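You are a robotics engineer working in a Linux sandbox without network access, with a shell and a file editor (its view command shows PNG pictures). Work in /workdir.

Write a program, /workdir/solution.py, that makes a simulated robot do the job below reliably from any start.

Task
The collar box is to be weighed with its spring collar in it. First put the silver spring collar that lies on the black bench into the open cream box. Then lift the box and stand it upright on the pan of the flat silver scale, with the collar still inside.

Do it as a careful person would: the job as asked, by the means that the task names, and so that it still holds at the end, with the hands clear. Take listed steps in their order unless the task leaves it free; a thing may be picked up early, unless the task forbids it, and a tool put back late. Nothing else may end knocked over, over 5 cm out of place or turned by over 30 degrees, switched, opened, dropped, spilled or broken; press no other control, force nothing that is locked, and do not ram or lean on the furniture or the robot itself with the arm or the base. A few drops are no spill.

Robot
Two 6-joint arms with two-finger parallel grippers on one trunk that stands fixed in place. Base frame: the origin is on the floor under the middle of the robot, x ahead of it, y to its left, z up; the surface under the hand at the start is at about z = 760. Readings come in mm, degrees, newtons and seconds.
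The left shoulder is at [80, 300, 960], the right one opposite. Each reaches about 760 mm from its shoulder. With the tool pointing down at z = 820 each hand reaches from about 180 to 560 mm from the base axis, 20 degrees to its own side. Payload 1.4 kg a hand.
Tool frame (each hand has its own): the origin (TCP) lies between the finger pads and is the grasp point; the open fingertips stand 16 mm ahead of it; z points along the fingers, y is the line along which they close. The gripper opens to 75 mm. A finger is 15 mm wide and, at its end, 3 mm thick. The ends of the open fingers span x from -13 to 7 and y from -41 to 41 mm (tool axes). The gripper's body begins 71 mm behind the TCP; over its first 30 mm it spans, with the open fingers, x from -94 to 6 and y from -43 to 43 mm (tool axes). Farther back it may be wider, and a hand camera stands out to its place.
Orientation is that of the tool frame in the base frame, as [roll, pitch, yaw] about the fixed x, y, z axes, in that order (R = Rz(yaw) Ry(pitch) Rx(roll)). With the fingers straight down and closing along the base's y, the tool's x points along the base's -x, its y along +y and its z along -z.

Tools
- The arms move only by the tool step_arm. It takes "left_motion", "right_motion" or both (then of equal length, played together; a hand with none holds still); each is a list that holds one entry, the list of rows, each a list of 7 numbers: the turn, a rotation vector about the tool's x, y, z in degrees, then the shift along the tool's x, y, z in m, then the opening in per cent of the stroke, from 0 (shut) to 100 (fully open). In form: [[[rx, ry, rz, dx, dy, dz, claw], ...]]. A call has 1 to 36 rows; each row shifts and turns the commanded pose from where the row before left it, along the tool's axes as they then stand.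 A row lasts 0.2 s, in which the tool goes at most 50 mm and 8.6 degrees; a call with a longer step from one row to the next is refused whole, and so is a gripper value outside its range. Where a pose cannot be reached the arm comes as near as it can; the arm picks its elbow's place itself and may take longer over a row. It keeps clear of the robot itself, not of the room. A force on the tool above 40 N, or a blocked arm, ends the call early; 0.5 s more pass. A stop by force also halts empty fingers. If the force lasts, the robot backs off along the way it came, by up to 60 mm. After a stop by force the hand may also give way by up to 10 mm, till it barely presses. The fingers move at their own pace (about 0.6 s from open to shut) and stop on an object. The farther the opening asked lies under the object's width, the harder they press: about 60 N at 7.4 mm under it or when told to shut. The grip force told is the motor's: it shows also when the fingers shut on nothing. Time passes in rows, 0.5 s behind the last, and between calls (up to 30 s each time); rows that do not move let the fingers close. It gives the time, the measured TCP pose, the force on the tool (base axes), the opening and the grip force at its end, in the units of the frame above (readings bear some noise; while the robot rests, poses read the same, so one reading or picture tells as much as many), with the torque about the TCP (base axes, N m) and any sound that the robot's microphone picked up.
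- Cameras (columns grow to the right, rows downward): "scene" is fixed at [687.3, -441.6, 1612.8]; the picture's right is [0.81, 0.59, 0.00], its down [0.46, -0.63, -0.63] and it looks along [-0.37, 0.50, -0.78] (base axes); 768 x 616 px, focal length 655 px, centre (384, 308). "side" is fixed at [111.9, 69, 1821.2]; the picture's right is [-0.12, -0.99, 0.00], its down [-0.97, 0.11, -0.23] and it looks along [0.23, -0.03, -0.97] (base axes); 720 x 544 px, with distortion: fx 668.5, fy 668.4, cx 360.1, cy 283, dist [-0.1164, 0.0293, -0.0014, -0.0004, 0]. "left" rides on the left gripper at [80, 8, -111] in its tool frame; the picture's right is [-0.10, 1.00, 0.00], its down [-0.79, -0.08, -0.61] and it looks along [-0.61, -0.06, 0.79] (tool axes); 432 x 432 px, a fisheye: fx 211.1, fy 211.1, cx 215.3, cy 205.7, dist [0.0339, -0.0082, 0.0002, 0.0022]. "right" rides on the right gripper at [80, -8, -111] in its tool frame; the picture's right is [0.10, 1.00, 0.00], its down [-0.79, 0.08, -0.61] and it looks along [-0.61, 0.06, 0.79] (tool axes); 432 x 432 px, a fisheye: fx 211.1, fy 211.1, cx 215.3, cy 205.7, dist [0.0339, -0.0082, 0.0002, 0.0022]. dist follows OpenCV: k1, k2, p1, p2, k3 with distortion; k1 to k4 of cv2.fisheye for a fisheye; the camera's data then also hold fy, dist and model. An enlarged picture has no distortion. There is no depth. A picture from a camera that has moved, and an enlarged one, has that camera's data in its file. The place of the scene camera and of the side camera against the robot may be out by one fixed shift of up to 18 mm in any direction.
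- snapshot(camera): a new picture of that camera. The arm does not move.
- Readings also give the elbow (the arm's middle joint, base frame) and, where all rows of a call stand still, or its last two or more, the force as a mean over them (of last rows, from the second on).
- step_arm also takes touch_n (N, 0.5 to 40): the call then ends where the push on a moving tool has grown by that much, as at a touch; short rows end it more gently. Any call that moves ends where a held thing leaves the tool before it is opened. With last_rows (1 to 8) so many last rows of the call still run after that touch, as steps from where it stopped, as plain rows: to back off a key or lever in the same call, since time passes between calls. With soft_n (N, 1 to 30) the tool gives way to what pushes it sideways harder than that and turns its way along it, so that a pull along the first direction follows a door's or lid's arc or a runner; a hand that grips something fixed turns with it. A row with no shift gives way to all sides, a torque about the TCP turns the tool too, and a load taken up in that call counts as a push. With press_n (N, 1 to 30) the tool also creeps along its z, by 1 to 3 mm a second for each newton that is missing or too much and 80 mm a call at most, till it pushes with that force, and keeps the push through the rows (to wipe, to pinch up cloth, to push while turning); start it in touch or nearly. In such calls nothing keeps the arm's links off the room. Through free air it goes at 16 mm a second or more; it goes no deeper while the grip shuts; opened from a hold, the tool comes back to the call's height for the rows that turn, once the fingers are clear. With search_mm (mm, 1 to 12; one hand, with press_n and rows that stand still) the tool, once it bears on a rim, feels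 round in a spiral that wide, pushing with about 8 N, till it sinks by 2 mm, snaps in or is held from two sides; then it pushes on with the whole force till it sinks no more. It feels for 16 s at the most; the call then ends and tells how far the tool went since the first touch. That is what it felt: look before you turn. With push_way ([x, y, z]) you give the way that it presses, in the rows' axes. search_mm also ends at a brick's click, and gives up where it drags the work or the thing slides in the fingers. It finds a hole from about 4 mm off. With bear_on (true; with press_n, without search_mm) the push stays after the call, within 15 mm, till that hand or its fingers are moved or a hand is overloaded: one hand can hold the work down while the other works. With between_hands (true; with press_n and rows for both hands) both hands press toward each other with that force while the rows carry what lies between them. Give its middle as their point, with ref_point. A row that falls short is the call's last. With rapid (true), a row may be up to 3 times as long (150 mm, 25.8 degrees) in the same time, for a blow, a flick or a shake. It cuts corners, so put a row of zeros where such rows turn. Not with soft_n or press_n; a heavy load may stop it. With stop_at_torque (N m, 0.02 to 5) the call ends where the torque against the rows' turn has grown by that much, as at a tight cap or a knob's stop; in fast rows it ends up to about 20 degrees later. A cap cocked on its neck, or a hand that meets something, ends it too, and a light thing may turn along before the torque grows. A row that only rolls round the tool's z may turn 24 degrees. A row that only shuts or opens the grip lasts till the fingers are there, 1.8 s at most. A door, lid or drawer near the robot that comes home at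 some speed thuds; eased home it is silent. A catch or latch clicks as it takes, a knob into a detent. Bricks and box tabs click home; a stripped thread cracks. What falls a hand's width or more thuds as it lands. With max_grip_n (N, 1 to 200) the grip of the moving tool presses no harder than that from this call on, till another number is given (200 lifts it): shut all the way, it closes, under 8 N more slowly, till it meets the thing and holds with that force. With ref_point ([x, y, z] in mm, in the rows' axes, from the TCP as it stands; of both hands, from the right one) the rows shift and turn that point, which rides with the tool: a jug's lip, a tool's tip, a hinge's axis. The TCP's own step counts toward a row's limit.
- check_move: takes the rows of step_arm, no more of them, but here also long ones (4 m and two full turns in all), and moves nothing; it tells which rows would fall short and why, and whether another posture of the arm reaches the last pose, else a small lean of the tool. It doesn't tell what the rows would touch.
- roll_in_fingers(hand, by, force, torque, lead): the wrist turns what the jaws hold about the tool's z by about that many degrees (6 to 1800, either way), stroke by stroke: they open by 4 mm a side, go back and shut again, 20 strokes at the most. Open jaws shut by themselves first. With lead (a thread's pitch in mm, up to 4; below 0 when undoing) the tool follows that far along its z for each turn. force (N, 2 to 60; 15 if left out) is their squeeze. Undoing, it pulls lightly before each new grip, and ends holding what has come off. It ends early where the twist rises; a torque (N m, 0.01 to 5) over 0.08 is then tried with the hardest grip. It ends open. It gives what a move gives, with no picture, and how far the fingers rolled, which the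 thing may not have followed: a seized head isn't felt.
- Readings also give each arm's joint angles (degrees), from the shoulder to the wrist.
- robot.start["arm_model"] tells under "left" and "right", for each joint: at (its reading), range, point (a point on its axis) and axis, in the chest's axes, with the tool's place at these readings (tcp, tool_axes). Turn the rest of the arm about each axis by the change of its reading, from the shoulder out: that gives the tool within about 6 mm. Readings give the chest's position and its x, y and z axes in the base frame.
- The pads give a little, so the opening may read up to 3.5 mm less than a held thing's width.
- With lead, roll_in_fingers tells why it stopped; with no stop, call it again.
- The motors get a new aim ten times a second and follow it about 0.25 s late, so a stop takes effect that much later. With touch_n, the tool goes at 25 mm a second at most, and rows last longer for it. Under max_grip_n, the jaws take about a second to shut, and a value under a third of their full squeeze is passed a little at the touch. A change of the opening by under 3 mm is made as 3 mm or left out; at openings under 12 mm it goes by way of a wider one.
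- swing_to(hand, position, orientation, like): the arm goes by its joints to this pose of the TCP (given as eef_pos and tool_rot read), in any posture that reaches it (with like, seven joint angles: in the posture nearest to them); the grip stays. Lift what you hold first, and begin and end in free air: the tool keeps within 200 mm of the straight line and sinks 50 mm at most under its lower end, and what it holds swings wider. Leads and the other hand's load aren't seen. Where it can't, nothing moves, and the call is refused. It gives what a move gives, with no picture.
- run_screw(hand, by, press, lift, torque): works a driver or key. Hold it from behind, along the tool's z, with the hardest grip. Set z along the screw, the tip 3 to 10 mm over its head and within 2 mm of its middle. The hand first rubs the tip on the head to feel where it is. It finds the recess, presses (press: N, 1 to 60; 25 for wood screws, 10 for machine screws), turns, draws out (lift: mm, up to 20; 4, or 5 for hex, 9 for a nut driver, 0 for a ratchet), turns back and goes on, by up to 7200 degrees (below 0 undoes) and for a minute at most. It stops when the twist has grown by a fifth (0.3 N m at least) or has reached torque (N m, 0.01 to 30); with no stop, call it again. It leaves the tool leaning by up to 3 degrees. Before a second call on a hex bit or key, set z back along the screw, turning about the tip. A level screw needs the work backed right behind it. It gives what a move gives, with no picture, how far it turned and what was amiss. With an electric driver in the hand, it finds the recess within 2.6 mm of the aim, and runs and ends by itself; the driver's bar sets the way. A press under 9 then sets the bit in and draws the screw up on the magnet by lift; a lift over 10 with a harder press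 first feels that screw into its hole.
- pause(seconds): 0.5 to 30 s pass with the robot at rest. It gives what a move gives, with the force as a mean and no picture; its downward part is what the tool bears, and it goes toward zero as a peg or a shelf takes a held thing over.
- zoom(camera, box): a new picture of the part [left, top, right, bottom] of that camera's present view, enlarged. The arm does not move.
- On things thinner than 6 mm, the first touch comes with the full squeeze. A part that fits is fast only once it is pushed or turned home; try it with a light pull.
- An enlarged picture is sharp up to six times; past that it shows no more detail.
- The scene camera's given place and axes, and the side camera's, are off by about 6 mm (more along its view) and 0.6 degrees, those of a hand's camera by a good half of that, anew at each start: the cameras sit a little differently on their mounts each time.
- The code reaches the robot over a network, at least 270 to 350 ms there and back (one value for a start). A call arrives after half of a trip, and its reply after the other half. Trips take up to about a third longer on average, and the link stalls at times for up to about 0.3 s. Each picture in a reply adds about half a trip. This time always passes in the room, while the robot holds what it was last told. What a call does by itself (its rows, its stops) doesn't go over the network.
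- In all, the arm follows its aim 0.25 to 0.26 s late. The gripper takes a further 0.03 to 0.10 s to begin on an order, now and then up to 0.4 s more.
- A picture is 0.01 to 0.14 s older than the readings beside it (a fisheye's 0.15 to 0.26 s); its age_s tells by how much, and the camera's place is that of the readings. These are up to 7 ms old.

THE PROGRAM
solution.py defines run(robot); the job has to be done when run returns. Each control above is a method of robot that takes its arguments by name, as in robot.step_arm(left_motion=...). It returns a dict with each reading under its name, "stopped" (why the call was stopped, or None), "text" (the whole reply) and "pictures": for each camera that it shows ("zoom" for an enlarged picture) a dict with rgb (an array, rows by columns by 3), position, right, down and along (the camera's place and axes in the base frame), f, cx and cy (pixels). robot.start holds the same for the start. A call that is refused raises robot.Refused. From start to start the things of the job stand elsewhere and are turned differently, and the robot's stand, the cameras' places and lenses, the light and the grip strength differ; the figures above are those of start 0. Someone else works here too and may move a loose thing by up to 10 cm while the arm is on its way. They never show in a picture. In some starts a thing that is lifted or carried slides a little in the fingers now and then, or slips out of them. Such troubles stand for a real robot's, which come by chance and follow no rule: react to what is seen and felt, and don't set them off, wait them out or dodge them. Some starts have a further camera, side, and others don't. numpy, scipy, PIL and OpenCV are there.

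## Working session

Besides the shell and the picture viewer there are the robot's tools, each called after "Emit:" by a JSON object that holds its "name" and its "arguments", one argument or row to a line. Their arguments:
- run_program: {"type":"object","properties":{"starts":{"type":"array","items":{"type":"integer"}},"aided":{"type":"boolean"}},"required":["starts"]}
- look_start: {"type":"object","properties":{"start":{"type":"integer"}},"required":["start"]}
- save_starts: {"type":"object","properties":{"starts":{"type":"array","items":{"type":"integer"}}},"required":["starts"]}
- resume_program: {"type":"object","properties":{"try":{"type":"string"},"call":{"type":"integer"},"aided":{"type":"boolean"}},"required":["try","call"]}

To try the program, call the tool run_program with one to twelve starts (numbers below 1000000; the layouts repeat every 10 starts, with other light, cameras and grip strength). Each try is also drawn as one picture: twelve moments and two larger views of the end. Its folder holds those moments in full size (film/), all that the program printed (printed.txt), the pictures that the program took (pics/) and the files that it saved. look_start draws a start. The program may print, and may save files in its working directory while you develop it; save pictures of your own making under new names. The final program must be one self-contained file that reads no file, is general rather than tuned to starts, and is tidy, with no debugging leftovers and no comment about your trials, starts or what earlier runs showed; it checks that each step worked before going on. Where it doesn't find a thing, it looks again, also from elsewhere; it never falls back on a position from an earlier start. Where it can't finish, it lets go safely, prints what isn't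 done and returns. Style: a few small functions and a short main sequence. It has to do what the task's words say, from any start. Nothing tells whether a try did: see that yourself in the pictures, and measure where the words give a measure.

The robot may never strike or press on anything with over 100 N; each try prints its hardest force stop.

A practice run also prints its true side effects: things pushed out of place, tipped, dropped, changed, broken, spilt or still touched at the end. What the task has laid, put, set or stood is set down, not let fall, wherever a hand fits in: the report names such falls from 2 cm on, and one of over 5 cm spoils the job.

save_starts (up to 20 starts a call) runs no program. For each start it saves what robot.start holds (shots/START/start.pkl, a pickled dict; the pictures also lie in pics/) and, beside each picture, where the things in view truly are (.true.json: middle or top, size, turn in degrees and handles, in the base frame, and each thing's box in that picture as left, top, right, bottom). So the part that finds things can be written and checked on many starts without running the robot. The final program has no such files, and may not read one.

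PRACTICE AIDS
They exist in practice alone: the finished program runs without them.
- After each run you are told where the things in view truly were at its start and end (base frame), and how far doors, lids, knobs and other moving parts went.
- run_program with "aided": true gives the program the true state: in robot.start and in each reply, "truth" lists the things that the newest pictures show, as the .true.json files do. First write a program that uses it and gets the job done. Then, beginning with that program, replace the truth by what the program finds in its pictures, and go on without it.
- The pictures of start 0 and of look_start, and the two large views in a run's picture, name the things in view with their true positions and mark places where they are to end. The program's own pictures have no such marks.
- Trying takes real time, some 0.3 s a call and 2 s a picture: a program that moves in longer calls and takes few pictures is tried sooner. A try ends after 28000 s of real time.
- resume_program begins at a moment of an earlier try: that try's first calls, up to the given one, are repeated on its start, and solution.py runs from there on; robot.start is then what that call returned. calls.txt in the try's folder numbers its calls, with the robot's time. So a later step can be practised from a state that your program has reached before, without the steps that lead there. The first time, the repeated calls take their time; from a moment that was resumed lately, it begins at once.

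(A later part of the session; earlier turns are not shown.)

```bash
cd /workdir && ls && cat mk.sh dbg.py && wc -l dev.py
```

```text
c.txt
cache.pkl
cal.py
dbg.py
dev.py
dims.py
lib.py
mk.sh
mont.py
mot.py
pics
plan.py
reg.py
runs
s.txt
see.py
see2.py
shots
solution.py
start0
t
tab.py
tp.py
v
#!/bin/bash
cd /workdir
if [ "$1" = final ]; then grep -v '#DBG$' dev.py > solution.py; else cat dev.py dbg.py > solution.py; fi
python3 -c "import ast;ast.parse(open('solution.py').read())"

class DBG:
    n = 0; f = None; rig = None; recs = []
    @classmethod
    def log(c, *a):
        if c.f is None: c.f = open('log.txt', 'w')
        print('%5.1f' % (c.rig.now['clock'] if c.rig else 0), *a, file=c.f, flush=True)
    @staticmethod
    def p(T, tool=False):
        if T is None: return 'None'
        R = T[:3, :3] @ (np.diag([-1., 1, -1]) if tool else np.eye(3))
        r, p, y = Rotation.from_matrix(R).as_euler('xyz', degrees=True)
        return '[%.0f %.0f %.0f | %.1f %.1f %.1f]' % (*T[:3, 3], y, -p if tool else p, r)
    @classmethod
    def fit(c, name, pics, E, project, apply, a, b, match, spread):
        c.n += 1
        ims = []
        for p in pics:
            im = p['rgb'][:, :, ::-1].copy(); im[p['clear'] < .5] //= 2
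            for T, col in ((a, (255, 0, 0)), (b, (0, 0, 255))):
                for u in project(p, apply(T, E[:, 0])):
                    if abs(u).max() < 1e4: cv2.circle(im, (int(round(u[0])), int(round(u[1]))), 1, col, -1)
            ims.append(cv2.resize(im, (im.shape[1] * 432 // im.shape[0], 432), interpolation=cv2.INTER_AREA))
        cv2.imwrite('fit%02d_%s.jpg' % (c.n, name), np.hstack(ims))
        import pickle
        pickle.dump((name, [{k: (v > .5 if k == 'clear' else v) for k, v in p.items() if k != 'grey'} for p in pics], a, b, spread), open('fit%02d.pkl' % c.n, 'wb'))
        c.log('fit', c.n, name, c.p(a), '->', c.p(b), '%.2f' % match, 'hand' if pics[-1].get('model') else 'zoom', len(pics))
    @classmethod
    def truth(c, reply):
        for t in reply.get('truth') or []:
            if 'size' in t and 'centre' in t:
                s = (t['name'].split()[-1], t['centre'], t['yaw'], t['tilt'], t['foot_top_z'][0])
                if s not in c.recs[-6:]: c.recs.append(s); c.log('      TRUTH', *s)
931 dev.py
```

```bash
cd /workdir && sed -n 1,420p dev.py
```

```text
"""Put the spring collar into the box, then stand the box on the scale.

Lengths are in mm, angles in degrees, poses are 4x4 matrices. The scene camera sets the frame.
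A hand finds its true pose in that frame by matching the bench's speckles in its own picture.
"""
import itertools

import cv2
import numpy as np
from numpy.linalg import inv, norm
from scipy.optimize import least_squares
from scipy.spatial.transform import Rotation

BENCH = 760.0
WORK_AREA = np.array([[220, -620], [820, 620]])
BOX_HEIGHT, BOX_FLOOR, WALL_SLOPE = 177.0, 3.0, 0.065
BOX_RIM, BOX_MOUTH, BOX_FOOT, BOX_LATCHES = (135, 97.5, 35), (125.3, 88, 27), (115.5, 78.5, 22), (155, 45, 5)
SCALE_HEIGHT = 18.0
PAN_MIDDLE, TARE_BUTTON = (18, 0, SCALE_HEIGHT), (-86, -55, SCALE_HEIGHT)
RING_RADIUS, HANDLE_ANGLE, HANDLE_REACH = 27.5, 26.5, 104.0
SHOULDER = {"left": np.array([60.0, 300, 960]), "right": np.array([60.0, -300, 960])}
WRIST = (-43.6, 0, -166.4)
STROKE = 75.0
UP = np.array([0.0, 0, 1])


class GiveUp(Exception):
    """The job cannot be finished."""


# ---------------------------------------------------------------- geometry

def frame(x=0, y=0, z=0, yaw=0, pitch=0, roll=0):
    """A pose, or a stack of poses where the arguments are arrays."""
    values = np.stack(np.broadcast_arrays(x, y, z, roll, pitch, yaw), -1).astype(float)
    pose = np.zeros(values.shape[:-1] + (4, 4))
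    turn = Rotation.from_euler("xyz", values[..., 3:].reshape(-1, 3), degrees=True)
    pose[..., :3, :3] = turn.as_matrix().reshape(values.shape[:-1] + (3, 3))
    pose[..., :3, 3], pose[..., 3, 3] = values[..., :3], 1
    return pose


def tool(x=0, y=0, z=0, yaw=0, lean=0, roll=0):
    """A tool pose with the fingers down; lean points them forward, roll to the left."""
    return frame(x, y, z, yaw, -lean, roll) @ frame(pitch=180)


def apply(pose, points):
    return np.asarray(points) @ np.swapaxes(pose[..., :3, :3], -1, -2) + pose[..., None, :3, 3]


def raised(pose, mm):
    return frame(z=mm) @ pose


def nudged(pose, x, y, z, yaw=0, pitch=0, roll=0):
    """The pose shifted along, and turned in place about, the base axes."""
    place = frame(*pose[:3, 3])
    return place @ frame(x, y, z, yaw, pitch, roll) @ inv(place) @ pose


def wrap(angle):
    return (angle + 180) % 360 - 180


def heading(vector):
    return np.degrees(np.arctan2(vector[..., 1], vector[..., 0]))


def tilt(pose):
    return np.degrees(np.arccos(np.clip(pose[..., 2, 2], -1, 1)))


def apart(a, b):
    """Distance and angle between two poses."""
    turn = Rotation.from_matrix(a[:3, :3].T @ b[:3, :3])
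    return norm(a[:3, 3] - b[:3, 3]), np.degrees(turn.magnitude())


def outside(points, half_x, half_y, radius):
    """Signed distance from a rounded rectangle, seen from above."""
    a, b = abs(points[..., 0]) - half_x + radius, abs(points[..., 1]) - half_y + radius
    return np.hypot(a.clip(0), b.clip(0)) + np.minimum(np.maximum(a, b), 0) - radius


def search(score, middle, spread, count=500, rounds=8):
    """Maximise score(*values) by drawing samples ever closer round the best ones."""
    random = np.random.default_rng(0)
    samples = np.vstack([middle, middle + random.normal(size=(2 * count, len(middle))) * spread])
    for _ in range(rounds):
        scores = score(*samples.T)
        best = samples[np.argsort(-scores)[:count // 10]]
        scatter = 1.5 * np.cov(best.T) + 1e-4 * np.eye(len(middle))
        samples = np.vstack([best, random.multivariate_normal(best.mean(0), scatter, count)])
    return best[0], scores.max()


# ---------------------------------------------------------------- what the things look like

def outline(half_x, half_y, radius, z, step, at=(0, 0)):
    """Short pieces of edge (pairs of points) round a rounded rectangle."""
    turn = np.radians(np.r_[0:90:9j, 90:180:9j, 180:270:9j, 270:360:9j, 0])
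    corner = np.repeat([[1, 1], [-1, 1], [-1, -1], [1, -1], [1, 1]], [9, 9, 9, 9, 1], 0)
    line = corner * [half_x - radius, half_y - radius] + radius * np.c_[np.cos(turn), np.sin(turn)] + at
    run = np.r_[0, np.cumsum(norm(np.diff(line, axis=0), axis=1))]
    s = np.arange(0, run[-1] - 1, step)[:, None] + [0, 1]
    return np.stack([np.interp(s, run, line[:, 0]), np.interp(s, run, line[:, 1]), z + 0 * s], -1)


def spoke(angle, near, z, step):
    r = np.arange(near, HANDLE_REACH - 2, step)[:, None] + [0, 1]
    return np.stack([r * np.cos(np.radians(angle)), r * np.sin(np.radians(angle)), z + 0 * r], -1)


EDGES = {
    "box": np.vstack([outline(*BOX_RIM, 175, 12), outline(*BOX_MOUTH, 175, 12), outline(*BOX_FOOT, 3, 16)]),
    "scale": np.vstack([outline(109, 84, 17, 17, 8), outline(12, 30, 1, 17, 7, (-86, 0)),
                        outline(9, 9, 9, 17, 7, TARE_BUTTON[:2])]),
    "collar": np.vstack([outline(RING_RADIUS, RING_RADIUS, RING_RADIUS, z, 7) for z in (4, 11, 18)]
                        + [spoke(side * HANDLE_ANGLE, 36, z, 5) for side in (-1, 1) for z in (4, 18)]),
}
GOOD_MATCH = {"box": 0.4, "scale": 0.35, "collar": 0.4}
COLLAR_BALLS = np.array([(*piece[0], 3) for piece in EDGES["collar"][::3]]
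                        + [(*spoke(side * HANDLE_ANGLE, 101, z, 5)[0, 0], 4) for side in (-1, 1) for z in (4, 18)])


def hand_balls(opening):
    """The hand as balls (x, y, z, radius) in the tool frame; the first eight are the fingers."""
    half = opening / 2
    finger = [(3, half, 12, 4), (-9, half, 12, 4), (2, half + 8, -20, 6), (-38, half + 8, -22, 6)]
    slide = [(x, half + 22, -55, 6) for x in (3, -45, -87)] + [(x, 37, -70, 6) for x in (2, -43, -87)]
    body = [(-44, 0, z, 30) for z in (-105, -130, -155, -180)] + [(-75, 0, -102, 20)]
    camera = [(87, 0, -115, 20), (55, 0, -120, 12), (20, 0, -122, 12)]
    return np.array([(x, side * y, z, r) for x, y, z, r in finger + slide for side in (-1, 1)] + body + camera)


# ---------------------------------------------------------------- pictures

def project(picture, points):
    offset = points - picture["position"]
    x, y, z = (offset @ picture[axis] for axis in ("right", "down", "along"))
    if picture.get("model") == "fisheye":
        radius = np.hypot(x, y) + 1e-9
        angle = np.arctan2(radius, z)
        gain = angle * np.polyval([*picture["dist"][::-1], 1], angle * angle) / radius
    else:
        gain = 1 / np.maximum(z, 1e-3)
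    return np.stack([picture["cx"] + picture["f"] * gain * x, picture["cy"] + picture["f"] * gain * y], -1)


def moved(picture, motion):
    """The picture with its camera's pose corrected by a rigid motion."""
    axes = {axis: motion[:3, :3] @ picture[axis] for axis in ("right", "down", "along")}
    return {**picture, **axes, "position": apply(motion, [picture["position"]])[0]}


def prepared(picture):
    """The picture with a grey copy and a mask of its usable pixels."""
    grey = np.sqrt(picture["rgb"].astype(np.float32).mean(2))
    return {**picture, "grey": grey, "clear": np.pad(np.ones(np.subtract(grey.shape, 4), np.float32), 2)}


def mask_hand(picture, pose, opening):
    """Mask out of a hand's picture the hand itself and the lens's dark rim."""
    clear = picture["clear"]
    rows, columns = np.indices(clear.shape)
    clear[np.hypot(rows - len(clear) / 2, columns - len(clear) / 2) > 0.565 * len(clear)] = 0
    near, far = opening / 2 - 3, opening / 2 + 32
    finger = np.array([(9, near, 20), (9, near + 9, 20), (-15, near, 20), (-92, near, -48), (9, near, -60), (9, far, -48)])
    body = np.array([(x, y, z) for y in (-48, 48) for x, z in ((-92, -55), (9, -50), (-10, -150))])
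    for part in (finger, finger * [1, -1, 1], body):
        cv2.fillConvexPoly(clear, cv2.convexHull(project(picture, apply(pose, part)).astype(np.int32)), 0)


def sample(image, pixels):
    return cv2.remap(image, pixels.astype(np.float32), None, cv2.INTER_LINEAR)


def level_grid(area, mm, z):
    x, y = np.meshgrid(np.arange(area[0][0], area[1][0], mm), np.arange(area[0][1], area[1][1], mm))
    return np.dstack([x, y, z + 0 * x]).astype(float)


def from_above(picture, grid, box=None):
    """The picture laid out on a level grid, and where on it the view is clear."""
    pixels, ray = project(picture, grid), picture["position"] - grid
    clear = (sample(picture["clear"], pixels) > 0.99) & (norm(ray, axis=-1) < 3 * ray[..., 2])
    for height in np.linspace(10, BOX_HEIGHT, 6) if box is not None else ():
        crossing = grid + ray * (box[2, 3] + height - grid[..., 2:]) / ray[..., 2:]
        clear &= outside(apply(inv(box), crossing), 118 + height / 8, 80 + height / 8, 30) > 0
    return sample(picture["grey"], pixels), clear


def edge_field(grey, width=1):
    """Edge directions as doubled-angle vectors, of length near 1 on a clean edge."""
    grey = cv2.GaussianBlur(grey, (0, 0), 0.6)
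    gx, gy = cv2.Sobel(grey, -1, 1, 0) / 8, cv2.Sobel(grey, -1, 0, 1) / 8
    parts = cv2.GaussianBlur(np.dstack([gx * gx - gy * gy, 2 * gx * gy, gx * gx + gy * gy]), (0, 0), 0.9)
    return parts[..., :2] / (cv2.dilate(parts[..., 2], np.ones((width, width)))[..., None] + 0.02)


def across(direction):
    """The doubled-angle vector of an edge that runs in this direction."""
    dx, dy = direction[..., 0], direction[..., 1]
    return np.stack([dy * dy - dx * dx, -2 * dx * dy], -1) / (dx * dx + dy * dy + 1e-12)[..., None]


def sweep(picture, name, area, z, box=None, count=1):
    """The best few level poses of a thing within an area, tried at every place and turn."""
    edges, mm = EDGES[name], {"box": 4, "scale": 3, "collar": 2.5}[name]
    pad = int(norm(edges[..., :2], axis=-1).max() / mm) + 2
    fields = {}
    for height in set(edges[:, 0, 2]):
        grid = level_grid(area + mm * np.array([[-pad], [pad]]), mm, z + height)
        grey, clear = from_above(picture, grid, box)
        fields[height] = edge_field(grey) * clear[..., None]
    yaws, scores = np.arange(0, 180 if name == "box" else 360, 120 / pad), []
    for yaw in yaws:
        pieces, score = apply(frame(yaw=yaw), edges) / mm, 0
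        for height, field in fields.items():
            layer = pieces[edges[:, 0, 2] == height]
            template = np.zeros((2 * pad + 1, 2 * pad + 1, 2), np.float32)
            cells = np.round(layer[:, 0]).astype(int) + pad
            np.add.at(template, (cells[:, 1], cells[:, 0]), across(layer[:, 1] - layer[:, 0]))
            score = score + cv2.matchTemplate(field, template, cv2.TM_CCORR)
        scores.append(score)
    best, turn, poses = np.max(scores, 0), np.argmax(scores, 0), []
    for _ in range(count):
        row, column = np.unravel_index(best.argmax(), best.shape)
        poses.append(frame(*grid[row + pad, column + pad, :2], z, yaws[turn[row, column]]))
        cv2.circle(best, (int(column), int(row)), int(35 / mm), -1, -1)
    return poses


def fit(picture, name, pose, doubt):
    """Refine a thing's pose on its edges; doubt is in x, y, z, yaw, pitch and roll.

    Gives the pose and the share of its edges that the picture confirms.
    """
    edges, values = EDGES[name], np.zeros(6)
    pivot = frame(*edges.mean((0, 1)))
    broad, sharp = (edge_field(picture["grey"], width) * picture["clear"][..., None] for width in (1, 5))

    def posed(*values):
        return pose @ pivot @ frame(*(v * d for v, d in zip(values, doubt))) @ inv(pivot)

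    def match(field, poses):
        pixels = project(picture, apply(poses, edges.reshape(-1, 3)))
        return (sample(field, pixels[:, ::2]) * across(pixels[:, 1::2] - pixels[:, ::2])).sum(-1).mean(-1)

    for field, blur, spread in ((broad, 3, 1), (sharp, 0.8, 0.25)):
        field = cv2.GaussianBlur(field, (0, 0), blur)
        values, _ = search(lambda *v: match(field, posed(*v)) - 0.002 * np.square(v).sum(0), values, spread)
    DBG.fit(name, [picture], edges, project, apply, pose, posed(*values), match(broad, posed(*values)[None])[0], doubt) #DBG
    return posed(*values), match(broad, posed(*values)[None])[0]


def speckles(picture, grid):
    """The bench's fine pattern on a level grid, blank where something bright is in the way."""
    grey, clear = from_above(picture, grid)
    ground = cv2.morphologyEx(grey, cv2.MORPH_OPEN, np.ones((7, 7)))
    clear &= cv2.dilate(ground, np.ones((7, 7))) < 1.35 * np.percentile(ground[clear] if clear.any() else ground, 35)
    return (cv2.GaussianBlur(grey, (0, 0), 1) - cv2.GaussianBlur(grey, (0, 0), 4)) * clear, clear


def speckle_pairs(picture, reference, grid, reach, half=15):
    """Bench points as a picture places them, and where the reference shows the same speckles."""
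    (seen, clear), (known, _) = speckles(picture, grid), speckles(reference, grid)
    edge, pairs = half + reach, []
    for row, column in itertools.product(range(edge, len(grid) - edge, 12), range(edge, grid.shape[1] - edge, 12)):
        patch = np.s_[row - half:row + half + 1, column - half:column + half + 1]
        if clear[patch].mean() < 0.8:
            continue
        window = known[row - edge:row + edge + 1, column - edge:column + edge + 1]
        match = cv2.matchTemplate(window, seen[patch], cv2.TM_CCOEFF_NORMED)
        _, peak, _, (j, i) = cv2.minMaxLoc(match)
        if peak > 0.45 and 0 < min(i, j) and max(i, j) < 2 * reach:
            fine = [(a - c) / (2 * (a - 2 * b + c) - 1e-9) for a, b, c in (match[i, j - 1:j + 2], match[i - 1:i + 2, j])]
            there = grid[row + i - reach, column + j - reach] + np.r_[fine, 0] * (grid[1, 1] - grid[0, 0])
            pairs.append((grid[row, column], there))
    return np.array(pairs).reshape(-1, 2, 3)


def register(picture, reference, doubt):
    """The motion that lays a hand's picture onto the scene's bench; none if too few speckles agree.

    doubt is how many mm the camera's place may be off.
    """
    middle = (picture["position"] + 130 * picture["along"])[:2]
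    grid = level_grid([middle - 320, middle + 320], 1.5, BENCH)
    eye, values = frame(*picture["position"]), np.zeros(6)

    def motion(values):
        return eye @ frame(*values) @ inv(eye)

    def misfit(values):
        errors = project(moved(picture, motion(values)), points) - pixels
        return np.r_[errors.ravel(), values * [2, 2, 2, 10, 10, 10] / doubt]

    for reach, slack, needed in ((10 + doubt, 4, 12), (6, 2, 12), (4, 1.5, 40)):
        guess = moved(picture, motion(values))
        pairs = speckle_pairs(guess, reference, grid, reach)
        flat = pairs[..., :2].astype(np.float32)
        if len(pairs) >= needed:
            pairs = pairs[cv2.findHomography(flat[:, 0], flat[:, 1], cv2.RANSAC, slack)[1].ravel() > 0]
        if len(pairs) < needed:
            DBG.log('register: few', reach, len(flat), len(pairs)) #DBG
            return np.eye(4)
        pixels, points = project(guess, pairs[:, 0]), pairs[:, 1]
        values = least_squares(misfit, values, loss="soft_l1").x
    DBG.log('register', np.round(values, 1), len(flat), len(pairs)) #DBG
    return motion(values)


# ---------------------------------------------------------------- reach and room

def wrist_frame(hand, pose):
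    """The frame at the wrist that follows the tool but for its last turn; x points away from the arm."""
    place, along = apply(pose, [WRIST])[..., 0, :], pose[..., :3, 2]
    outward = np.cross(along, np.cross(UP, place - SHOULDER[hand]))
    outward /= norm(outward, axis=-1, keepdims=True)
    wrist = pose.copy()
    wrist[..., :3, :] = np.stack([outward, np.cross(along, outward), along, place], -1)
    return wrist


def posture(hand, pose):
    """For a pose as read: the slack to the arm's limits in mm, the last joint's angle, balls round the wrist."""
    upper_arm, forearm, link = 264, 252, 74
    wrist = wrist_frame(hand, pose)
    offset = wrist[..., :3, 3] - SHOULDER[hand]
    radial = offset * [1, 1, 0] / norm(offset[..., :2], axis=-1, keepdims=True)
    ahead, down = (pose[..., :3, 2] * radial).sum(-1), pose[..., 2, 2]
    pitch = np.arctan2(down, ahead)
    out, high = (offset * radial).sum(-1) - 20 - link * np.cos(pitch), offset[..., 2] - link * np.sin(pitch)
    span = np.hypot(out, high)
    cosine = (span ** 2 + forearm ** 2 - upper_arm ** 2) / (2 * span * forearm)
    slope = np.arctan2(high, out) - np.arccos(cosine.clip(-1, 1))
    bend, sway = np.degrees(slope - pitch) - 13.8, np.degrees(np.arccos(np.hypot(ahead, down).clip(0, 1)))
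    twist = wrap(heading((inv(wrist) @ pose)[..., :3, 0]) + 180)
    slack = np.min([511 - span, span - 130, 3 * (87 - abs(bend)), 3 * (117 - abs(twist)), 3 * (80 - sway)], 0)
    joint = SHOULDER[hand] + (out + 20)[..., None] * radial + high[..., None] * UP
    back = -np.cos(slope)[..., None] * radial - np.sin(slope)[..., None] * UP
    centres = np.concatenate([apply(wrist, [(40, 0, 0), (75, 0, 0)]),
                              joint[..., None, :] + np.array([[0], [50], [110]]) * back[..., None, :]], -2)
    return slack, twist, with_radii(centres, [36, 40, 48, 36, 36])


def with_radii(centres, radii):
    return np.concatenate([centres, np.broadcast_to(radii, centres.shape[:-1])[..., None]], -1)


def placed(pose, balls):
    return with_radii(apply(pose, balls[..., :3]), balls[..., 3])


def gap_outside(box, balls):
    """The least distance of balls from the box, taken as solid."""
    points = apply(inv(box), balls[..., :3])
    aside, above = np.minimum(outside(points, *BOX_RIM), outside(points, *BOX_LATCHES)), points[..., 2] - BOX_HEIGHT
    gap = np.hypot(aside.clip(0), above.clip(0)) + np.minimum(np.maximum(aside, above), 0)
    return (gap - balls[..., 3]).min(-1)


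def gap_inside(box, balls):
    """The least distance from the box's walls of balls that are in it or over it."""
    points = apply(inv(box), balls[..., :3])
    above = points[..., 2] - BOX_HEIGHT
    within = WALL_SLOPE * above.clip(max=0) - outside(points, *BOX_MOUTH)
    gap = np.hypot(within.clip(0), above.clip(0)) + np.minimum(np.maximum(within, above), 0)
    return (gap - balls[..., 3]).min(-1)


def steps(poses, mm=25, degrees=5):
    """The poses with others put between them, so that no step is longer than given."""
    result = [poses[0]]
    for a, b in zip(poses, poses[1:]):
        distance, angle = apart(a, b)
        turn = Rotation.from_matrix(a[:3, :3].T @ b[:3, :3]).as_rotvec()
        for share in np.linspace(0, 1, 1 + int(np.ceil(max(distance / mm, angle / degrees))))[1:]:
            pose = a + share * (b - a)
            pose[:3, :3] = a[:3, :3] @ Rotation.from_rotvec(share * turn).as_matrix()
            result.append(pose)
    return np.array(result)


def leaned_into_reach(hand, pose, slack=0):
    """A pose as read, with the fingers pointed outward just as far as the arm needs to get there."""
    radial = frame(*pose[:3, 3], heading(pose[:3, 3] - SHOULDER[hand]))
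    choices = radial @ frame(pitch=-np.arange(60)) @ inv(radial) @ pose
    return choices[posture(hand, choices)[0].clip(max=slack).argmax()]


# ---------------------------------------------------------------- the robot

class Arm:
    """One arm, moved and read in true poses."""

    def __init__(self, cell, hand):
        self.cell, self.hand = cell, hand
        self.shift, self.skew = np.eye(4), np.eye(4)
        self.aim, self.opening = self.read(), STROKE
        self.collar = None

    def reading(self, name):
        return self.cell.readings[f"{self.hand}_{name}"]

    def read(self):
        return frame(*self.reading("eef_pos"), *self.reading("tool_rot")[::-1])

    def as_true(self, read):
        wrist = wrist_frame(self.hand, read)
        return self.shift @ wrist @ self.skew @ inv(wrist) @ read

    def as_read(self, pose):
        pose = inv(self.shift) @ pose
        wrist = wrist_frame(self.hand, pose)
        return wrist @ inv(self.skew) @ inv(wrist) @ pose

    def pose(self):
```

```bash
cd /workdir && sed -n 421,1000p dev.py
```

```text
        return self.as_true(self.read())

    def slack(self, pose):
        return posture(self.hand, self.as_read(pose))[0]

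    def reachable(self, pose):
        return self.as_true(leaned_into_reach(self.hand, self.as_read(pose), 12))

    def balls(self, pose, opening, collar=None):
        """Balls round the hand, the wrist and the collar, if its pose in the tool frame is given."""
        parts = [placed(pose, hand_balls(opening)), placed(self.shift, posture(self.hand, self.as_read(pose))[2])]
        return np.concatenate(parts + ([] if collar is None else [placed(pose @ collar, COLLAR_BALLS)]), -2)

    def send(self, rows):
        """Play rows; tells whether they ran to their end."""
        for first in range(0, len(rows), 36):
            chunk = [[*map(float, row), 100 * self.opening / STROKE] for row in rows[first:first + 36]]
            self.cell.readings = self.cell.robot.step_arm(**{f"{self.hand}_motion": [chunk]})
            DBG.log(' ', self.hand, len(chunk), DBG.p(self.pose(), 1), 'F', np.round(self.reading('force')), 'w', self.reading('width'), self.reading('gripper_force'), self.cell.readings['stopped'] or '', [l[:150] for l in self.cell.readings['text'].split('\n') if 'reach' in l or 'sound' in l or 'heard' in l] or '') #DBG
            if self.cell.readings["stopped"]:
                self.aim = self.read()
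                return False
        return True

    def move(self, goals, mm=25, unload=False):
        """Go through the goals. The command keeps its lead over the soft joints, unless told to unload."""
        read = self.read()
        lead = frame(*self.aim[:3, 3]) @ inv(frame(*read[:3, 3]))
        turn = inv(read) @ inv(lead) @ self.aim
        aims = [lead @ goal @ turn for goal in steps([read, *map(self.as_read, goals)], mm)[1:]]
        if unload:
            aims[-1:] = [self.as_read(goals[-1])]
        aims = steps([self.aim, *(leaned_into_reach(self.hand, aim) for aim in aims)], 1.3 * mm, 8)
        changes = inv(aims[:-1]) @ aims[1:]
        self.aim = aims[-1]
        return self.send([np.r_[Rotation.from_matrix(c[:3, :3]).as_rotvec(degrees=True), c[:3, 3] / 1000] for c in changes])

    def settle(self, goals, mm=25, within=2.5):
        """Go through the goals, then correct what is left of the way to the last."""
        DBG.log('to', DBG.p(goals[-1], 1)) #DBG
        free = self.move(goals, mm)
        for _ in range(2):
            if free and apart(self.pose(), goals[-1])[0] > within:
                free = self.move(goals[-1:], mm)
        return free

    def travel(self, goal, within=4):
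        """Go to a goal in free air, as high as it takes to clear the box."""
        start, goal, box = self.pose(), self.reachable(goal), self.cell.things.get("box")
        twists = [posture(self.hand, self.as_read(pose))[1] for pose in (start, goal)]
        lowest = max(start[2, 3], goal[2, 3], BENCH + 80)
        for top in np.arange(lowest, max(lowest + 1, BENCH + 330), 20):
            corners = [raised(pose, top - pose[2, 3]) for pose in (start, goal)]
            if abs(twists[0] - twists[1]) > 150:
                middle = (corners[0][:3, 3] + corners[1][:3, 3]) / 2
                corners.insert(1, tool(*middle, heading(middle - SHOULDER[self.hand])))
            route = np.array([self.reachable(pose) for pose in steps([start, *corners, goal])])
            gaps = [np.inf] if box is None else gap_outside(box, self.balls(route, self.opening, self.collar))
            if min(gaps) >= min(35, gaps[0] - 3, gaps[-1] - 3):
                break
        return self.settle([*route[1:-1], goal], within=within)

    def park(self):
        side = np.sign(SHOULDER[self.hand][1])
        home = self.reachable(tool(290, side * 360, BENCH + 270, side * 15))
        if apart(self.pose(), home)[0] > 40:
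            self.travel(home, within=30)

    def grip(self, opening):
        """Open or shut the fingers; gives the width that they reach."""
        self.opening = opening
        self.send(np.zeros((3, 6)))
        return self.reading("width")

    def holds(self):
        """Whether something is still between the fingers, given a moment to shut on it again."""
        if self.reading("gripper_force") < 10:
            self.grip(0)
        return self.reading("width") > 2

    def calibrated(self, picture, read, width, doubt):
        """This hand's picture with its true camera pose; learns the readings' error from the bench."""
        picture, error = prepared(picture), self.as_true(read) @ inv(read)
        mask_hand(picture, read, width)
        error = register(moved(picture, error), self.cell.reference, doubt) @ error
        wrist = wrist_frame(self.hand, read)
        self.shift = frame(*(error @ wrist - wrist)[:3, 3])
        self.skew = inv(wrist) @ inv(self.shift) @ error @ wrist
        return moved(picture, error)

    def look(self):
        reply = self.cell.robot.snapshot(camera=self.hand)
        DBG.truth(reply) #DBG
        return self.calibrated(reply["pictures"][self.hand], self.read(), self.reading("width"), 6)


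class Cell:
    """The robot with its arms, the scene camera and the poses of the things as last seen."""

    def __init__(self, robot):
        self.robot, self.readings, self.things = robot, robot.start, {}
        DBG.rig = type('R', (), {'now': property(lambda s: self.readings)})() #DBG
        self.scene_error, self.reference = np.eye(4), None
        self.arms = [Arm(self, hand) for hand in ("right", "left")]

    def scene(self, near=None, radius=0):
        """A new picture of the scene camera, enlarged round a pose if one is given."""
        if near is None:
            picture = self.robot.snapshot(camera="scene")["pictures"]["scene"]
        else:
            size = np.array(self.reference["grey"].shape[::-1])
            half = np.minimum(radius * self.reference["f"] / norm(near[:3, 3] - self.reference["position"]), size / 2)
            middle = project(self.reference, near[:3, 3] + 40 * UP).clip(half, size - half)
            reply = self.robot.zoom(camera="scene", box=[int(v) for v in (*(middle - half), *(middle + half))])
            DBG.truth(reply) #DBG
            picture = reply["pictures"]["zoom"]
        return moved(prepared(picture), self.scene_error)

    def park(self):
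        for arm in self.arms:
            arm.park()


# ---------------------------------------------------------------- finding the things

LEVEL, LOOSE = (4, 4, 0, 3, 0, 0), (6, 6, 8, 2, 3, 3)


def round_about(pose, mm):
    return pose[:2, 3] + np.array([[-mm], [mm]])


def calibrate(cell):
    """Park the arms; set the scene camera's height by the box's size, and the hands by the bench."""
    first = [(cell.robot.start["pictures"][arm.hand], arm.read(), arm.reading("width")) for arm in cell.arms]
    cell.park()
    cell.reference = cell.scene()
    guess, = sweep(cell.reference, "box", WORK_AREA, BENCH)
    box, match = fit(cell.scene(guess, 260), "box", guess, (8, 8, 15, 2, 0, 0))
    if match > GOOD_MATCH["box"]:
        cell.scene_error = frame(z=BENCH - box[2, 3])
        cell.reference = moved(cell.reference, cell.scene_error)
    for arm, view in zip(cell.arms, first):
        arm.calibrated(*view, 22)


def spot(cell, picture, name, area, doubt, enlarge=False):
    """Look for a thing within an area of a picture; keeps its pose and tells whether it was there."""
    box = None if name == "box" else cell.things.get("box")
    best, best_match = None, GOOD_MATCH[name]
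    for guess in sweep(picture, name, area, BENCH, box, 3):
        pose, match = fit(cell.scene(guess, 220) if enlarge else picture, name, guess, doubt)
        if match > best_match:
            best, best_match = pose, match
        if match > GOOD_MATCH[name] + 0.2:
            break
    if best is not None:
        cell.things[name] = best
    return best is not None


def find(cell, name):
    """Look for a thing with the scene camera, then with the hands from several places."""
    if spot(cell, cell.scene(), name, WORK_AREA, LOOSE if name == "box" else LEVEL, enlarge=True):
        return True
    for arm in cell.arms[::1 if name == "collar" else -1]:
        side = np.sign(SHOULDER[arm.hand][1])
        for x, y in ((400, 300), (520, 300), (420, 120), (400, 430)):
            view, box = arm.reachable(tool(x, side * y, BENCH + 150)), cell.things.get("box")
            if box is None or gap_outside(box, arm.balls(view, arm.opening)) < 40:
                view = raised(view, 110)
            arm.travel(view, within=30)
            if spot(cell, arm.look(), name, WORK_AREA, LOOSE if name == "box" else LEVEL):
                arm.park()
                return True
        arm.park()
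    return False


def locate(cell, *names):
    cell.park()
    for name in names:
        if not find(cell, name):
            raise GiveUp(f"the {name} was not found")


def check_box(cell, arm):
    """Look at the box once more from over it; tells whether it still stands where it was expected."""
    expected = cell.things["box"]
    picture = cell.scene(expected, 300)
    guess, = sweep(picture, "box", round_about(expected, 130), expected[2, 3])
    if apart(guess, expected)[0] > 20:
        return fit(picture, "box", guess, LOOSE)[1] < GOOD_MATCH["box"]
    pose, match = fit(arm.look(), "box", expected, (6, 6, 5, 1.5, 1.2, 1.2))
    if match > 0.25:
        cell.things["box"] = pose
    return True


def collar_in_box(cell, arm):
    """Look into the box for the collar's wires against the plain floor."""
    box = cell.things["box"]
    toward = heading(box[:3, 3] - SHOULDER[arm.hand])
    arm.travel(frame(*box[:3, 3], toward) @ tool(-30, 0, BOX_HEIGHT + 70), within=30)
    picture = arm.look()
    box, _ = fit(picture, "box", box, (8, 8, 5, 2, 1.5, 1.5))
    floor = level_grid([(-104, -68), (104, 68)], 1, BOX_FLOOR + 8)
    grey, clear = from_above(picture, apply(box, floor))
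    eye = apply(inv(box), [picture["position"]])[0]
    at_rim = floor + (eye - floor) * (BOX_HEIGHT - floor[..., 2:]) / (eye[2] - floor[..., 2:])
    clear &= (outside(at_rim, *BOX_MOUTH) < -6) & (outside(floor, 104, 68, 22) < 0)
    wires = cv2.morphologyEx(grey, cv2.MORPH_BLACKHAT, np.ones((11, 11))) > 0.15 * np.median(grey)
    wires &= cv2.erode(clear.astype(np.uint8), np.ones((5, 5))) > 0
    DBG.log('wires', wires.sum(), 'of', clear.sum()); cv2.imwrite('wires%d.png' % DBG.n, np.dstack([grey * 15 * clear, grey * 15, np.maximum(grey * 15, wires * 255)])) #DBG
    return wires.sum() > 120


# ---------------------------------------------------------------- the collar

SIDES = (0,)
COLLAR_OPENING = {0: (75, 70), 1: (36, 24), -1: (36, 24)}


def collar_grip(side, turn, lean, roll):
    """The tool's pose in the collar's frame, with the fingertips just over the bench."""
    tip = frame(np.clip(lean / 4 - 3, -12, 6), 0, 16)
    return frame(yaw=turn) @ tool(0, side * RING_RADIUS, 3.5, 0, lean, roll) @ inv(tip)


def resting(box, held, x, y, yaw, lean, roll):
    """A tool pose in the box, as low as the held collar and the fingertips allow."""
    pose = tool(x, y, 0, yaw, lean, roll)
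    balls = np.concatenate([placed(pose @ held, COLLAR_BALLS), placed(pose, hand_balls(0)[:8])], -2)
    return box @ raised(pose, BOX_FLOOR - (balls[..., 2] - balls[..., 3]).min(-1))


def room(arm, gap, box, pose, opening, held=None):
    """The mm that a pose has to spare: to the box, to the bench and to the arm's limits."""
    balls = arm.balls(pose, opening, held)
    body = balls[..., 8:len(hand_balls(0)), :]
    return np.min([gap(box, balls), (body[..., 2] - body[..., 3]).min(-1) - BENCH, arm.slack(pose) + 8], 0)


def drop_score(arm, box, held, opening, *values):
    """How roomy a way of laying the collar on the box's floor is, less for one that lays it askew."""
    pose = resting(box, held, *values)
    askew = apply(inv(box) @ pose @ held, [(14, 0, 11)])[..., 0, 2] - 11 - BOX_FLOOR
    return np.minimum(room(arm, gap_inside, box, pose, opening, held), np.minimum(25, 32 - 2 * askew)) - 0.2 * askew


def box_ends(arm, box):
    """The turns of the tool in the box's frame that lay the hand lengthwise in it."""
    toward = heading(box[:3, 3] - SHOULDER[arm.hand]) - heading(box[:3, 0])
    return [end for end in (0, 180) if abs(wrap(end - toward)) < 118]


def plan_pick(cell):
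    """The arm and the grip with which the collar is best picked up and laid in, and the room to spare."""
    collar, box, plans = cell.things["collar"], cell.things["box"], []
    for arm, side, flip in itertools.product(cell.arms, SIDES, (0, 180)):
        wide, narrow = COLLAR_OPENING[side]

        def score(turn, lean, roll, *drop):
            grip = collar_grip(side, flip + turn, lean, roll)
            handles = abs(wrap(flip + turn + 90 * side)) if side else 90 - abs(turn)
            return np.min([room(arm, gap_outside, box, collar @ grip, wide), 15 + 2 * (handles - 70),
                           30 - (1.5 if side else 4) * abs(roll), 85 - 1.5 * abs(lean - 10),
                           drop_score(arm, box, inv(grip), narrow, *drop)], 0) - 0.03 * abs(lean - 15)

        for end in box_ends(arm, box) if norm(collar[:2, 3] - SHOULDER[arm.hand][:2]) < 720 else ():
            values, margin = search(score, [0, 25, 0, 0, 0, end, 25, 0], [12, 15, 3, 35, 15, 10, 18, 10], 600, 14)
            plans.append((margin, arm, side, collar_grip(side, flip + values[0], *values[1:3])))
            DBG.log('pick plan', arm.hand, side, flip, end, round(margin, 1), np.round(values)) #DBG
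    if not plans:
        raise GiveUp("the collar is out of reach")
    return max(plans, key=lambda plan: plan[0])


def plan_drop(arm, box, opening):
    """The tool's way, in the box's frame, from over the box down to where the collar lies on its floor."""
    values, margin = max((search(lambda *v: drop_score(arm, box, arm.collar, opening, *v),
                                 [0, 0, end, 25, 0], [35, 15, 10, 18, 10], 500, 10) for end in box_ends(arm, box)),
                         key=lambda found: found[1])
    way = [resting(box, arm.collar, *values)]
    while gap_outside(box, arm.balls(way[-1], opening, arm.collar)) < 30:
        def score(x, y, *turn):
            pose = nudged(way[-1], x, y, 25, *turn)
            effort = 0.004 * (x * x + y * y) + 0.01 * np.square(turn).sum(0)
            return room(arm, gap_inside, box, pose, opening, arm.collar).clip(max=30) - effort

        x, y, *turn = search(score, np.zeros(5), [6, 6, 3, 4, 4], 200, 5)[0]
        way.append(nudged(way[-1], x, y, 25, *turn))
    DBG.log('drop plan', round(margin, 1), np.round(values), np.round(room(arm, gap_inside, box, np.array(way), opening, arm.collar))) #DBG
    return inv(box) @ np.array(way[::-1])


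def pick_collar(cell, arm, side, grip):
    """Take the collar by its ring; tells whether it is in the hand."""
    expected = cell.things["collar"]
    arm.opening = COLLAR_OPENING[side][0]
    if not arm.travel(raised(expected @ grip @ frame(z=-50), 40)):
        return False
    if not spot(cell, arm.look(), "collar", round_about(expected, 30), (4, 4, 2, 4, 1, 1)):
        return False
    distance, angle = apart(cell.things["collar"], expected)
    if distance > 20 or angle > 15:
        return False
    goal = cell.things["collar"] @ grip
    if arm.settle([raised(goal, 32)], 15) and arm.settle([goal], 8):
        arm.grip(0)
    arm.move([arm.reachable(raised(goal, 70))], 12)
    if arm.opening == 0 and arm.holds():
        arm.collar = inv(grip)
    return arm.collar is not None


def still_holds_collar(arm):
    """Check the grip and see how the collar sits in it."""
    if not arm.holds():
        arm.collar = None
        return False
    seen, match = fit(arm.look(), "collar", arm.pose() @ arm.collar, (5, 3, 4, 8, 12, 5))
    DBG.log('held', DBG.p(inv(arm.collar) @ inv(arm.pose()) @ seen)) #DBG
    if match > GOOD_MATCH["collar"]:
        arm.collar = inv(arm.pose()) @ seen
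    return True


def lay_collar(cell, arm, side):
    """Lower the held collar onto the box's floor and draw the hand out; tells whether it got there."""
    opening = COLLAR_OPENING[side][1]
    for _ in range(4):
        if not still_holds_collar(arm):
            return False
        way = plan_drop(arm, cell.things["box"], opening)
        if not arm.travel(cell.things["box"] @ way[0]):
            continue
        if check_box(cell, arm):
            break
        locate(cell, "box")
    else:
        raise GiveUp("the collar could not be brought over the box")
    way = cell.things["box"] @ way
    parts = np.array_split(way, 3)
    down = all(arm.settle(part, 12, within) for part, within in zip(parts, (3, 3, 2)))
    DBG.truth(cell.robot.snapshot(camera='scene')) #DBG
    arm.grip(opening)
    arm.collar = None
    arm.move([pose for pose in way[::-1] if pose[2, 3] > arm.pose()[2, 3] + 10] or way[:1], 12)
    return down


def put_collar_in_box(cell):
    box_moves = 0
    for _ in range(7):
        locate(cell, "box", "collar")
        margin, arm, side, grip = plan_pick(cell)
        if margin < 8 and box_moves < 2 and bring_box_nearer(cell):
            box_moves += 1
        elif pick_collar(cell, arm, side, grip):
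            lay_collar(cell, arm, side)
            if collar_in_box(cell, arm):
                return
    raise GiveUp("the collar could not be put into the box")


# ---------------------------------------------------------------- the box

CARRY_HEIGHT, GRIP_DEPTH = 45, 28


def box_grip(wall, flip, along, lean):
    """The tool's pose in the box's frame when it pinches a long wall."""
    return frame(yaw=wall) @ frame(along, 91, BOX_HEIGHT - GRIP_DEPTH, roll=-5) @ tool(yaw=flip, lean=lean)


def plan_carry(cell, base, cost, stretch):
    """The best arm, grip and goal (in the frame of base) for moving the box, and the slack in reach.

    cost judges the goals; the first grasp may lie out of easy reach by stretch mm.
    """
    box, plans = cell.things["box"], []
    start = frame(*box[:2, 3], BENCH + CARRY_HEIGHT, heading(box[:3, 0]))
    yaw = heading((inv(base) @ box)[:3, 0])
    for arm, wall, flip in itertools.product(cell.arms, (0, 180), (0, 180)):
        def slack(along, lean, x, y, turn):
            grip, goal = box_grip(wall, flip, along, lean), base @ frame(x, y, CARRY_HEIGHT, yaw + turn)
            halfway = nudged(start, *(goal[..., :3, 3] - start[:3, 3]).T / 2, turn / 2)
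            camera = gap_outside(np.eye(4), placed(grip, hand_balls(40)[8:]))
            return np.min([arm.slack(start @ grip) + stretch, arm.slack(halfway @ grip) + stretch / 2,
                           arm.slack(goal @ grip), 3 * camera - 10], 0)

        def score(along, lean, x, y, turn):
            strain = arm.slack(start @ box_grip(wall, flip, along, lean)).clip(max=15)
            return (2 * slack(along, lean, x, y, turn).clip(max=18) + 0.3 * strain - 0.006 * along ** 2
                    - 0.03 * abs(lean - 20) - 0.05 * abs(turn) - cost(frame(x, y, 0, yaw + turn)))

        values, merit = search(score, [0, 20, 15, 0, 0], [25, 20, 25, 25, 50], 500, 12)
        DBG.log('carry plan', arm.hand, wall, flip, round(merit), round(float(slack(*values))), np.round(values)) if merit > -150 else 0 #DBG
        plans.append((merit, slack(*values), arm, box_grip(wall, flip, *values[:2]), frame(*values[2:4], 0, yaw + values[4])))
    return max(plans, key=lambda plan: plan[0])[1:]


def grasp_box(cell, arm, grip):
    """Pinch the box's wall; tells whether it is in the hand."""
    arm.opening = 50
    hover = raised(cell.things["box"] @ grip, GRIP_DEPTH + 50)
    if not (arm.travel(hover) and check_box(cell, arm)):
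        return False
    goal = cell.things["box"] @ grip
    if arm.settle([arm.reachable(raised(goal, mm)) for mm in (GRIP_DEPTH + 25, 0)], 12) and 4 < arm.grip(0) < 20:
        return True
    let_go(arm)
    return False


def let_go(arm):
    arm.grip(50)
    arm.move([arm.reachable(raised(arm.pose(), mm)) for mm in (GRIP_DEPTH + 25, GRIP_DEPTH + 60)], 12)


def carry_box(cell, arm, grip, goal):
    """Lift the box and stand it at goal(picture), which may change with what the hand sees on the way."""
    box = cell.things["box"]
    target = frame(*box[:2, 3], box[2, 3] + CARRY_HEIGHT, heading(box[:3, 0]))
    for _ in range(8):
        free = arm.settle([arm.reachable(target @ grip)], 12, within=8)
        if not (free and arm.holds()):
            break
        picture = arm.look()
        box, match = fit(picture, "box", arm.pose() @ inv(grip), (5, 4, 6, 2, 4, 4))
        if match > 0.2:
            grip = inv(box) @ arm.pose()
        DBG.log('grip', DBG.p(grip, 1)) #DBG
        box = cell.things["box"] = arm.pose() @ inv(grip)
        place = goal(picture)
        over = raised(place, BENCH + CARRY_HEIGHT - place[2, 3])
        if apart(box, over)[0] < 20 and apart(box, over)[1] < 8:
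            if arm.settle([raised(place, 10) @ grip], 8, within=3):
                arm.move([raised(place, -3) @ grip], 5, unload=True)
            break
        if apply(box, EDGES["box"][:, 0])[:, 2].min() < BENCH + CARRY_HEIGHT - 15:
            target = frame(*box[:2, 3], BENCH + CARRY_HEIGHT, heading(box[:3, 0]))
        else:
            target = steps([box, over], 140, 60)[1]
            target = frame(*target[:2, 3], BENCH + CARRY_HEIGHT, heading(target[:3, 0]))
    let_go(arm)


def bring_box_nearer(cell):
    """Stand the box where both arms reach it well; tells whether that is anywhere else than now."""
    locate(cell, "box", "scale")
    scale, collar = cell.things["scale"], cell.things.get("collar")
    handy = frame(max(470, scale[0, 3] - 70), 0, BENCH)
    others = [apply(scale, EDGES["scale"][::3, 0])] + ([] if collar is None else [apply(collar, EDGES["collar"][::5, 0])])

    def cost(goal):
        crowding = sum((wanted - outside(apply(inv(handy @ goal), points), *BOX_RIM).min(-1)).clip(0)
                       for points, wanted in zip(others, (15, 70)))
        askew = abs(wrap(2 * (heading(goal[..., :3, 0]) - 10))) / 2
        return 0.15 * norm(goal[..., :2, 3], axis=-1) + 0.3 * askew + 3 * crowding + 3 * (-goal[..., 0, 3]).clip(0)

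    slack, arm, grip, goal = plan_carry(cell, handy, cost, 90)
    distance, angle = apart(handy @ goal, cell.things["box"])
    if slack < -10 or (distance < 35 and angle < 20):
        return False
    if grasp_box(cell, arm, grip):
        carry_box(cell, arm, grip, lambda picture: handy @ goal)
    return True


def off_pan(goal):
    """How badly a box pose in the scale's frame misses the pan's middle or crowds the tare button."""
    button = outside(apply(inv(goal), [TARE_BUTTON])[..., 0, :], *BOX_FOOT) - 9
    return 0.02 * np.square(goal[..., :2, 3] - PAN_MIDDLE[:2]).sum(-1) + 3 * (20 - button).clip(0)


def box_on_scale(cell):
    box = inv(cell.things["scale"]) @ cell.things["box"]
    button = outside(apply(inv(box), [TARE_BUTTON])[0], *BOX_FOOT) - 9
    DBG.log('on scale?', DBG.p(box), 'button', round(button)) #DBG
    return tilt(box) < 4 and box[2, 3] > SCALE_HEIGHT / 2 and norm(box[:2, 3] - PAN_MIDDLE[:2]) < 45 and button > 0


def stand_box_on_scale(cell):
    def goal(picture):
        spot(cell, picture, "scale", round_about(cell.things["scale"], 130), (5, 5, 4, 2, 1, 1))
        return cell.things["scale"] @ raised(on_pan, SCALE_HEIGHT)

    locate(cell, "box", "scale")
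    for _ in range(6):
        slack, arm, grip, on_pan = plan_carry(cell, cell.things["scale"], off_pan, 25)
        if slack > 0 or not bring_box_nearer(cell):
            if grasp_box(cell, arm, grip):
                carry_box(cell, arm, grip, goal)
        locate(cell, "box")
        if box_on_scale(cell):
            return
        locate(cell, "scale")
    raise GiveUp("the box could not be stood on the scale")


def run(robot):
    cell = Cell(robot)
    try:
        calibrate(cell)
        put_collar_in_box(cell)
        stand_box_on_scale(cell)
    except (GiveUp, robot.Refused) as trouble:
        print(f"Not done: {trouble}")
    DBG.log('end') #DBG
```

```bash
cd /workdir && ./mk.sh dev && echo ok
```

```text
ok
```

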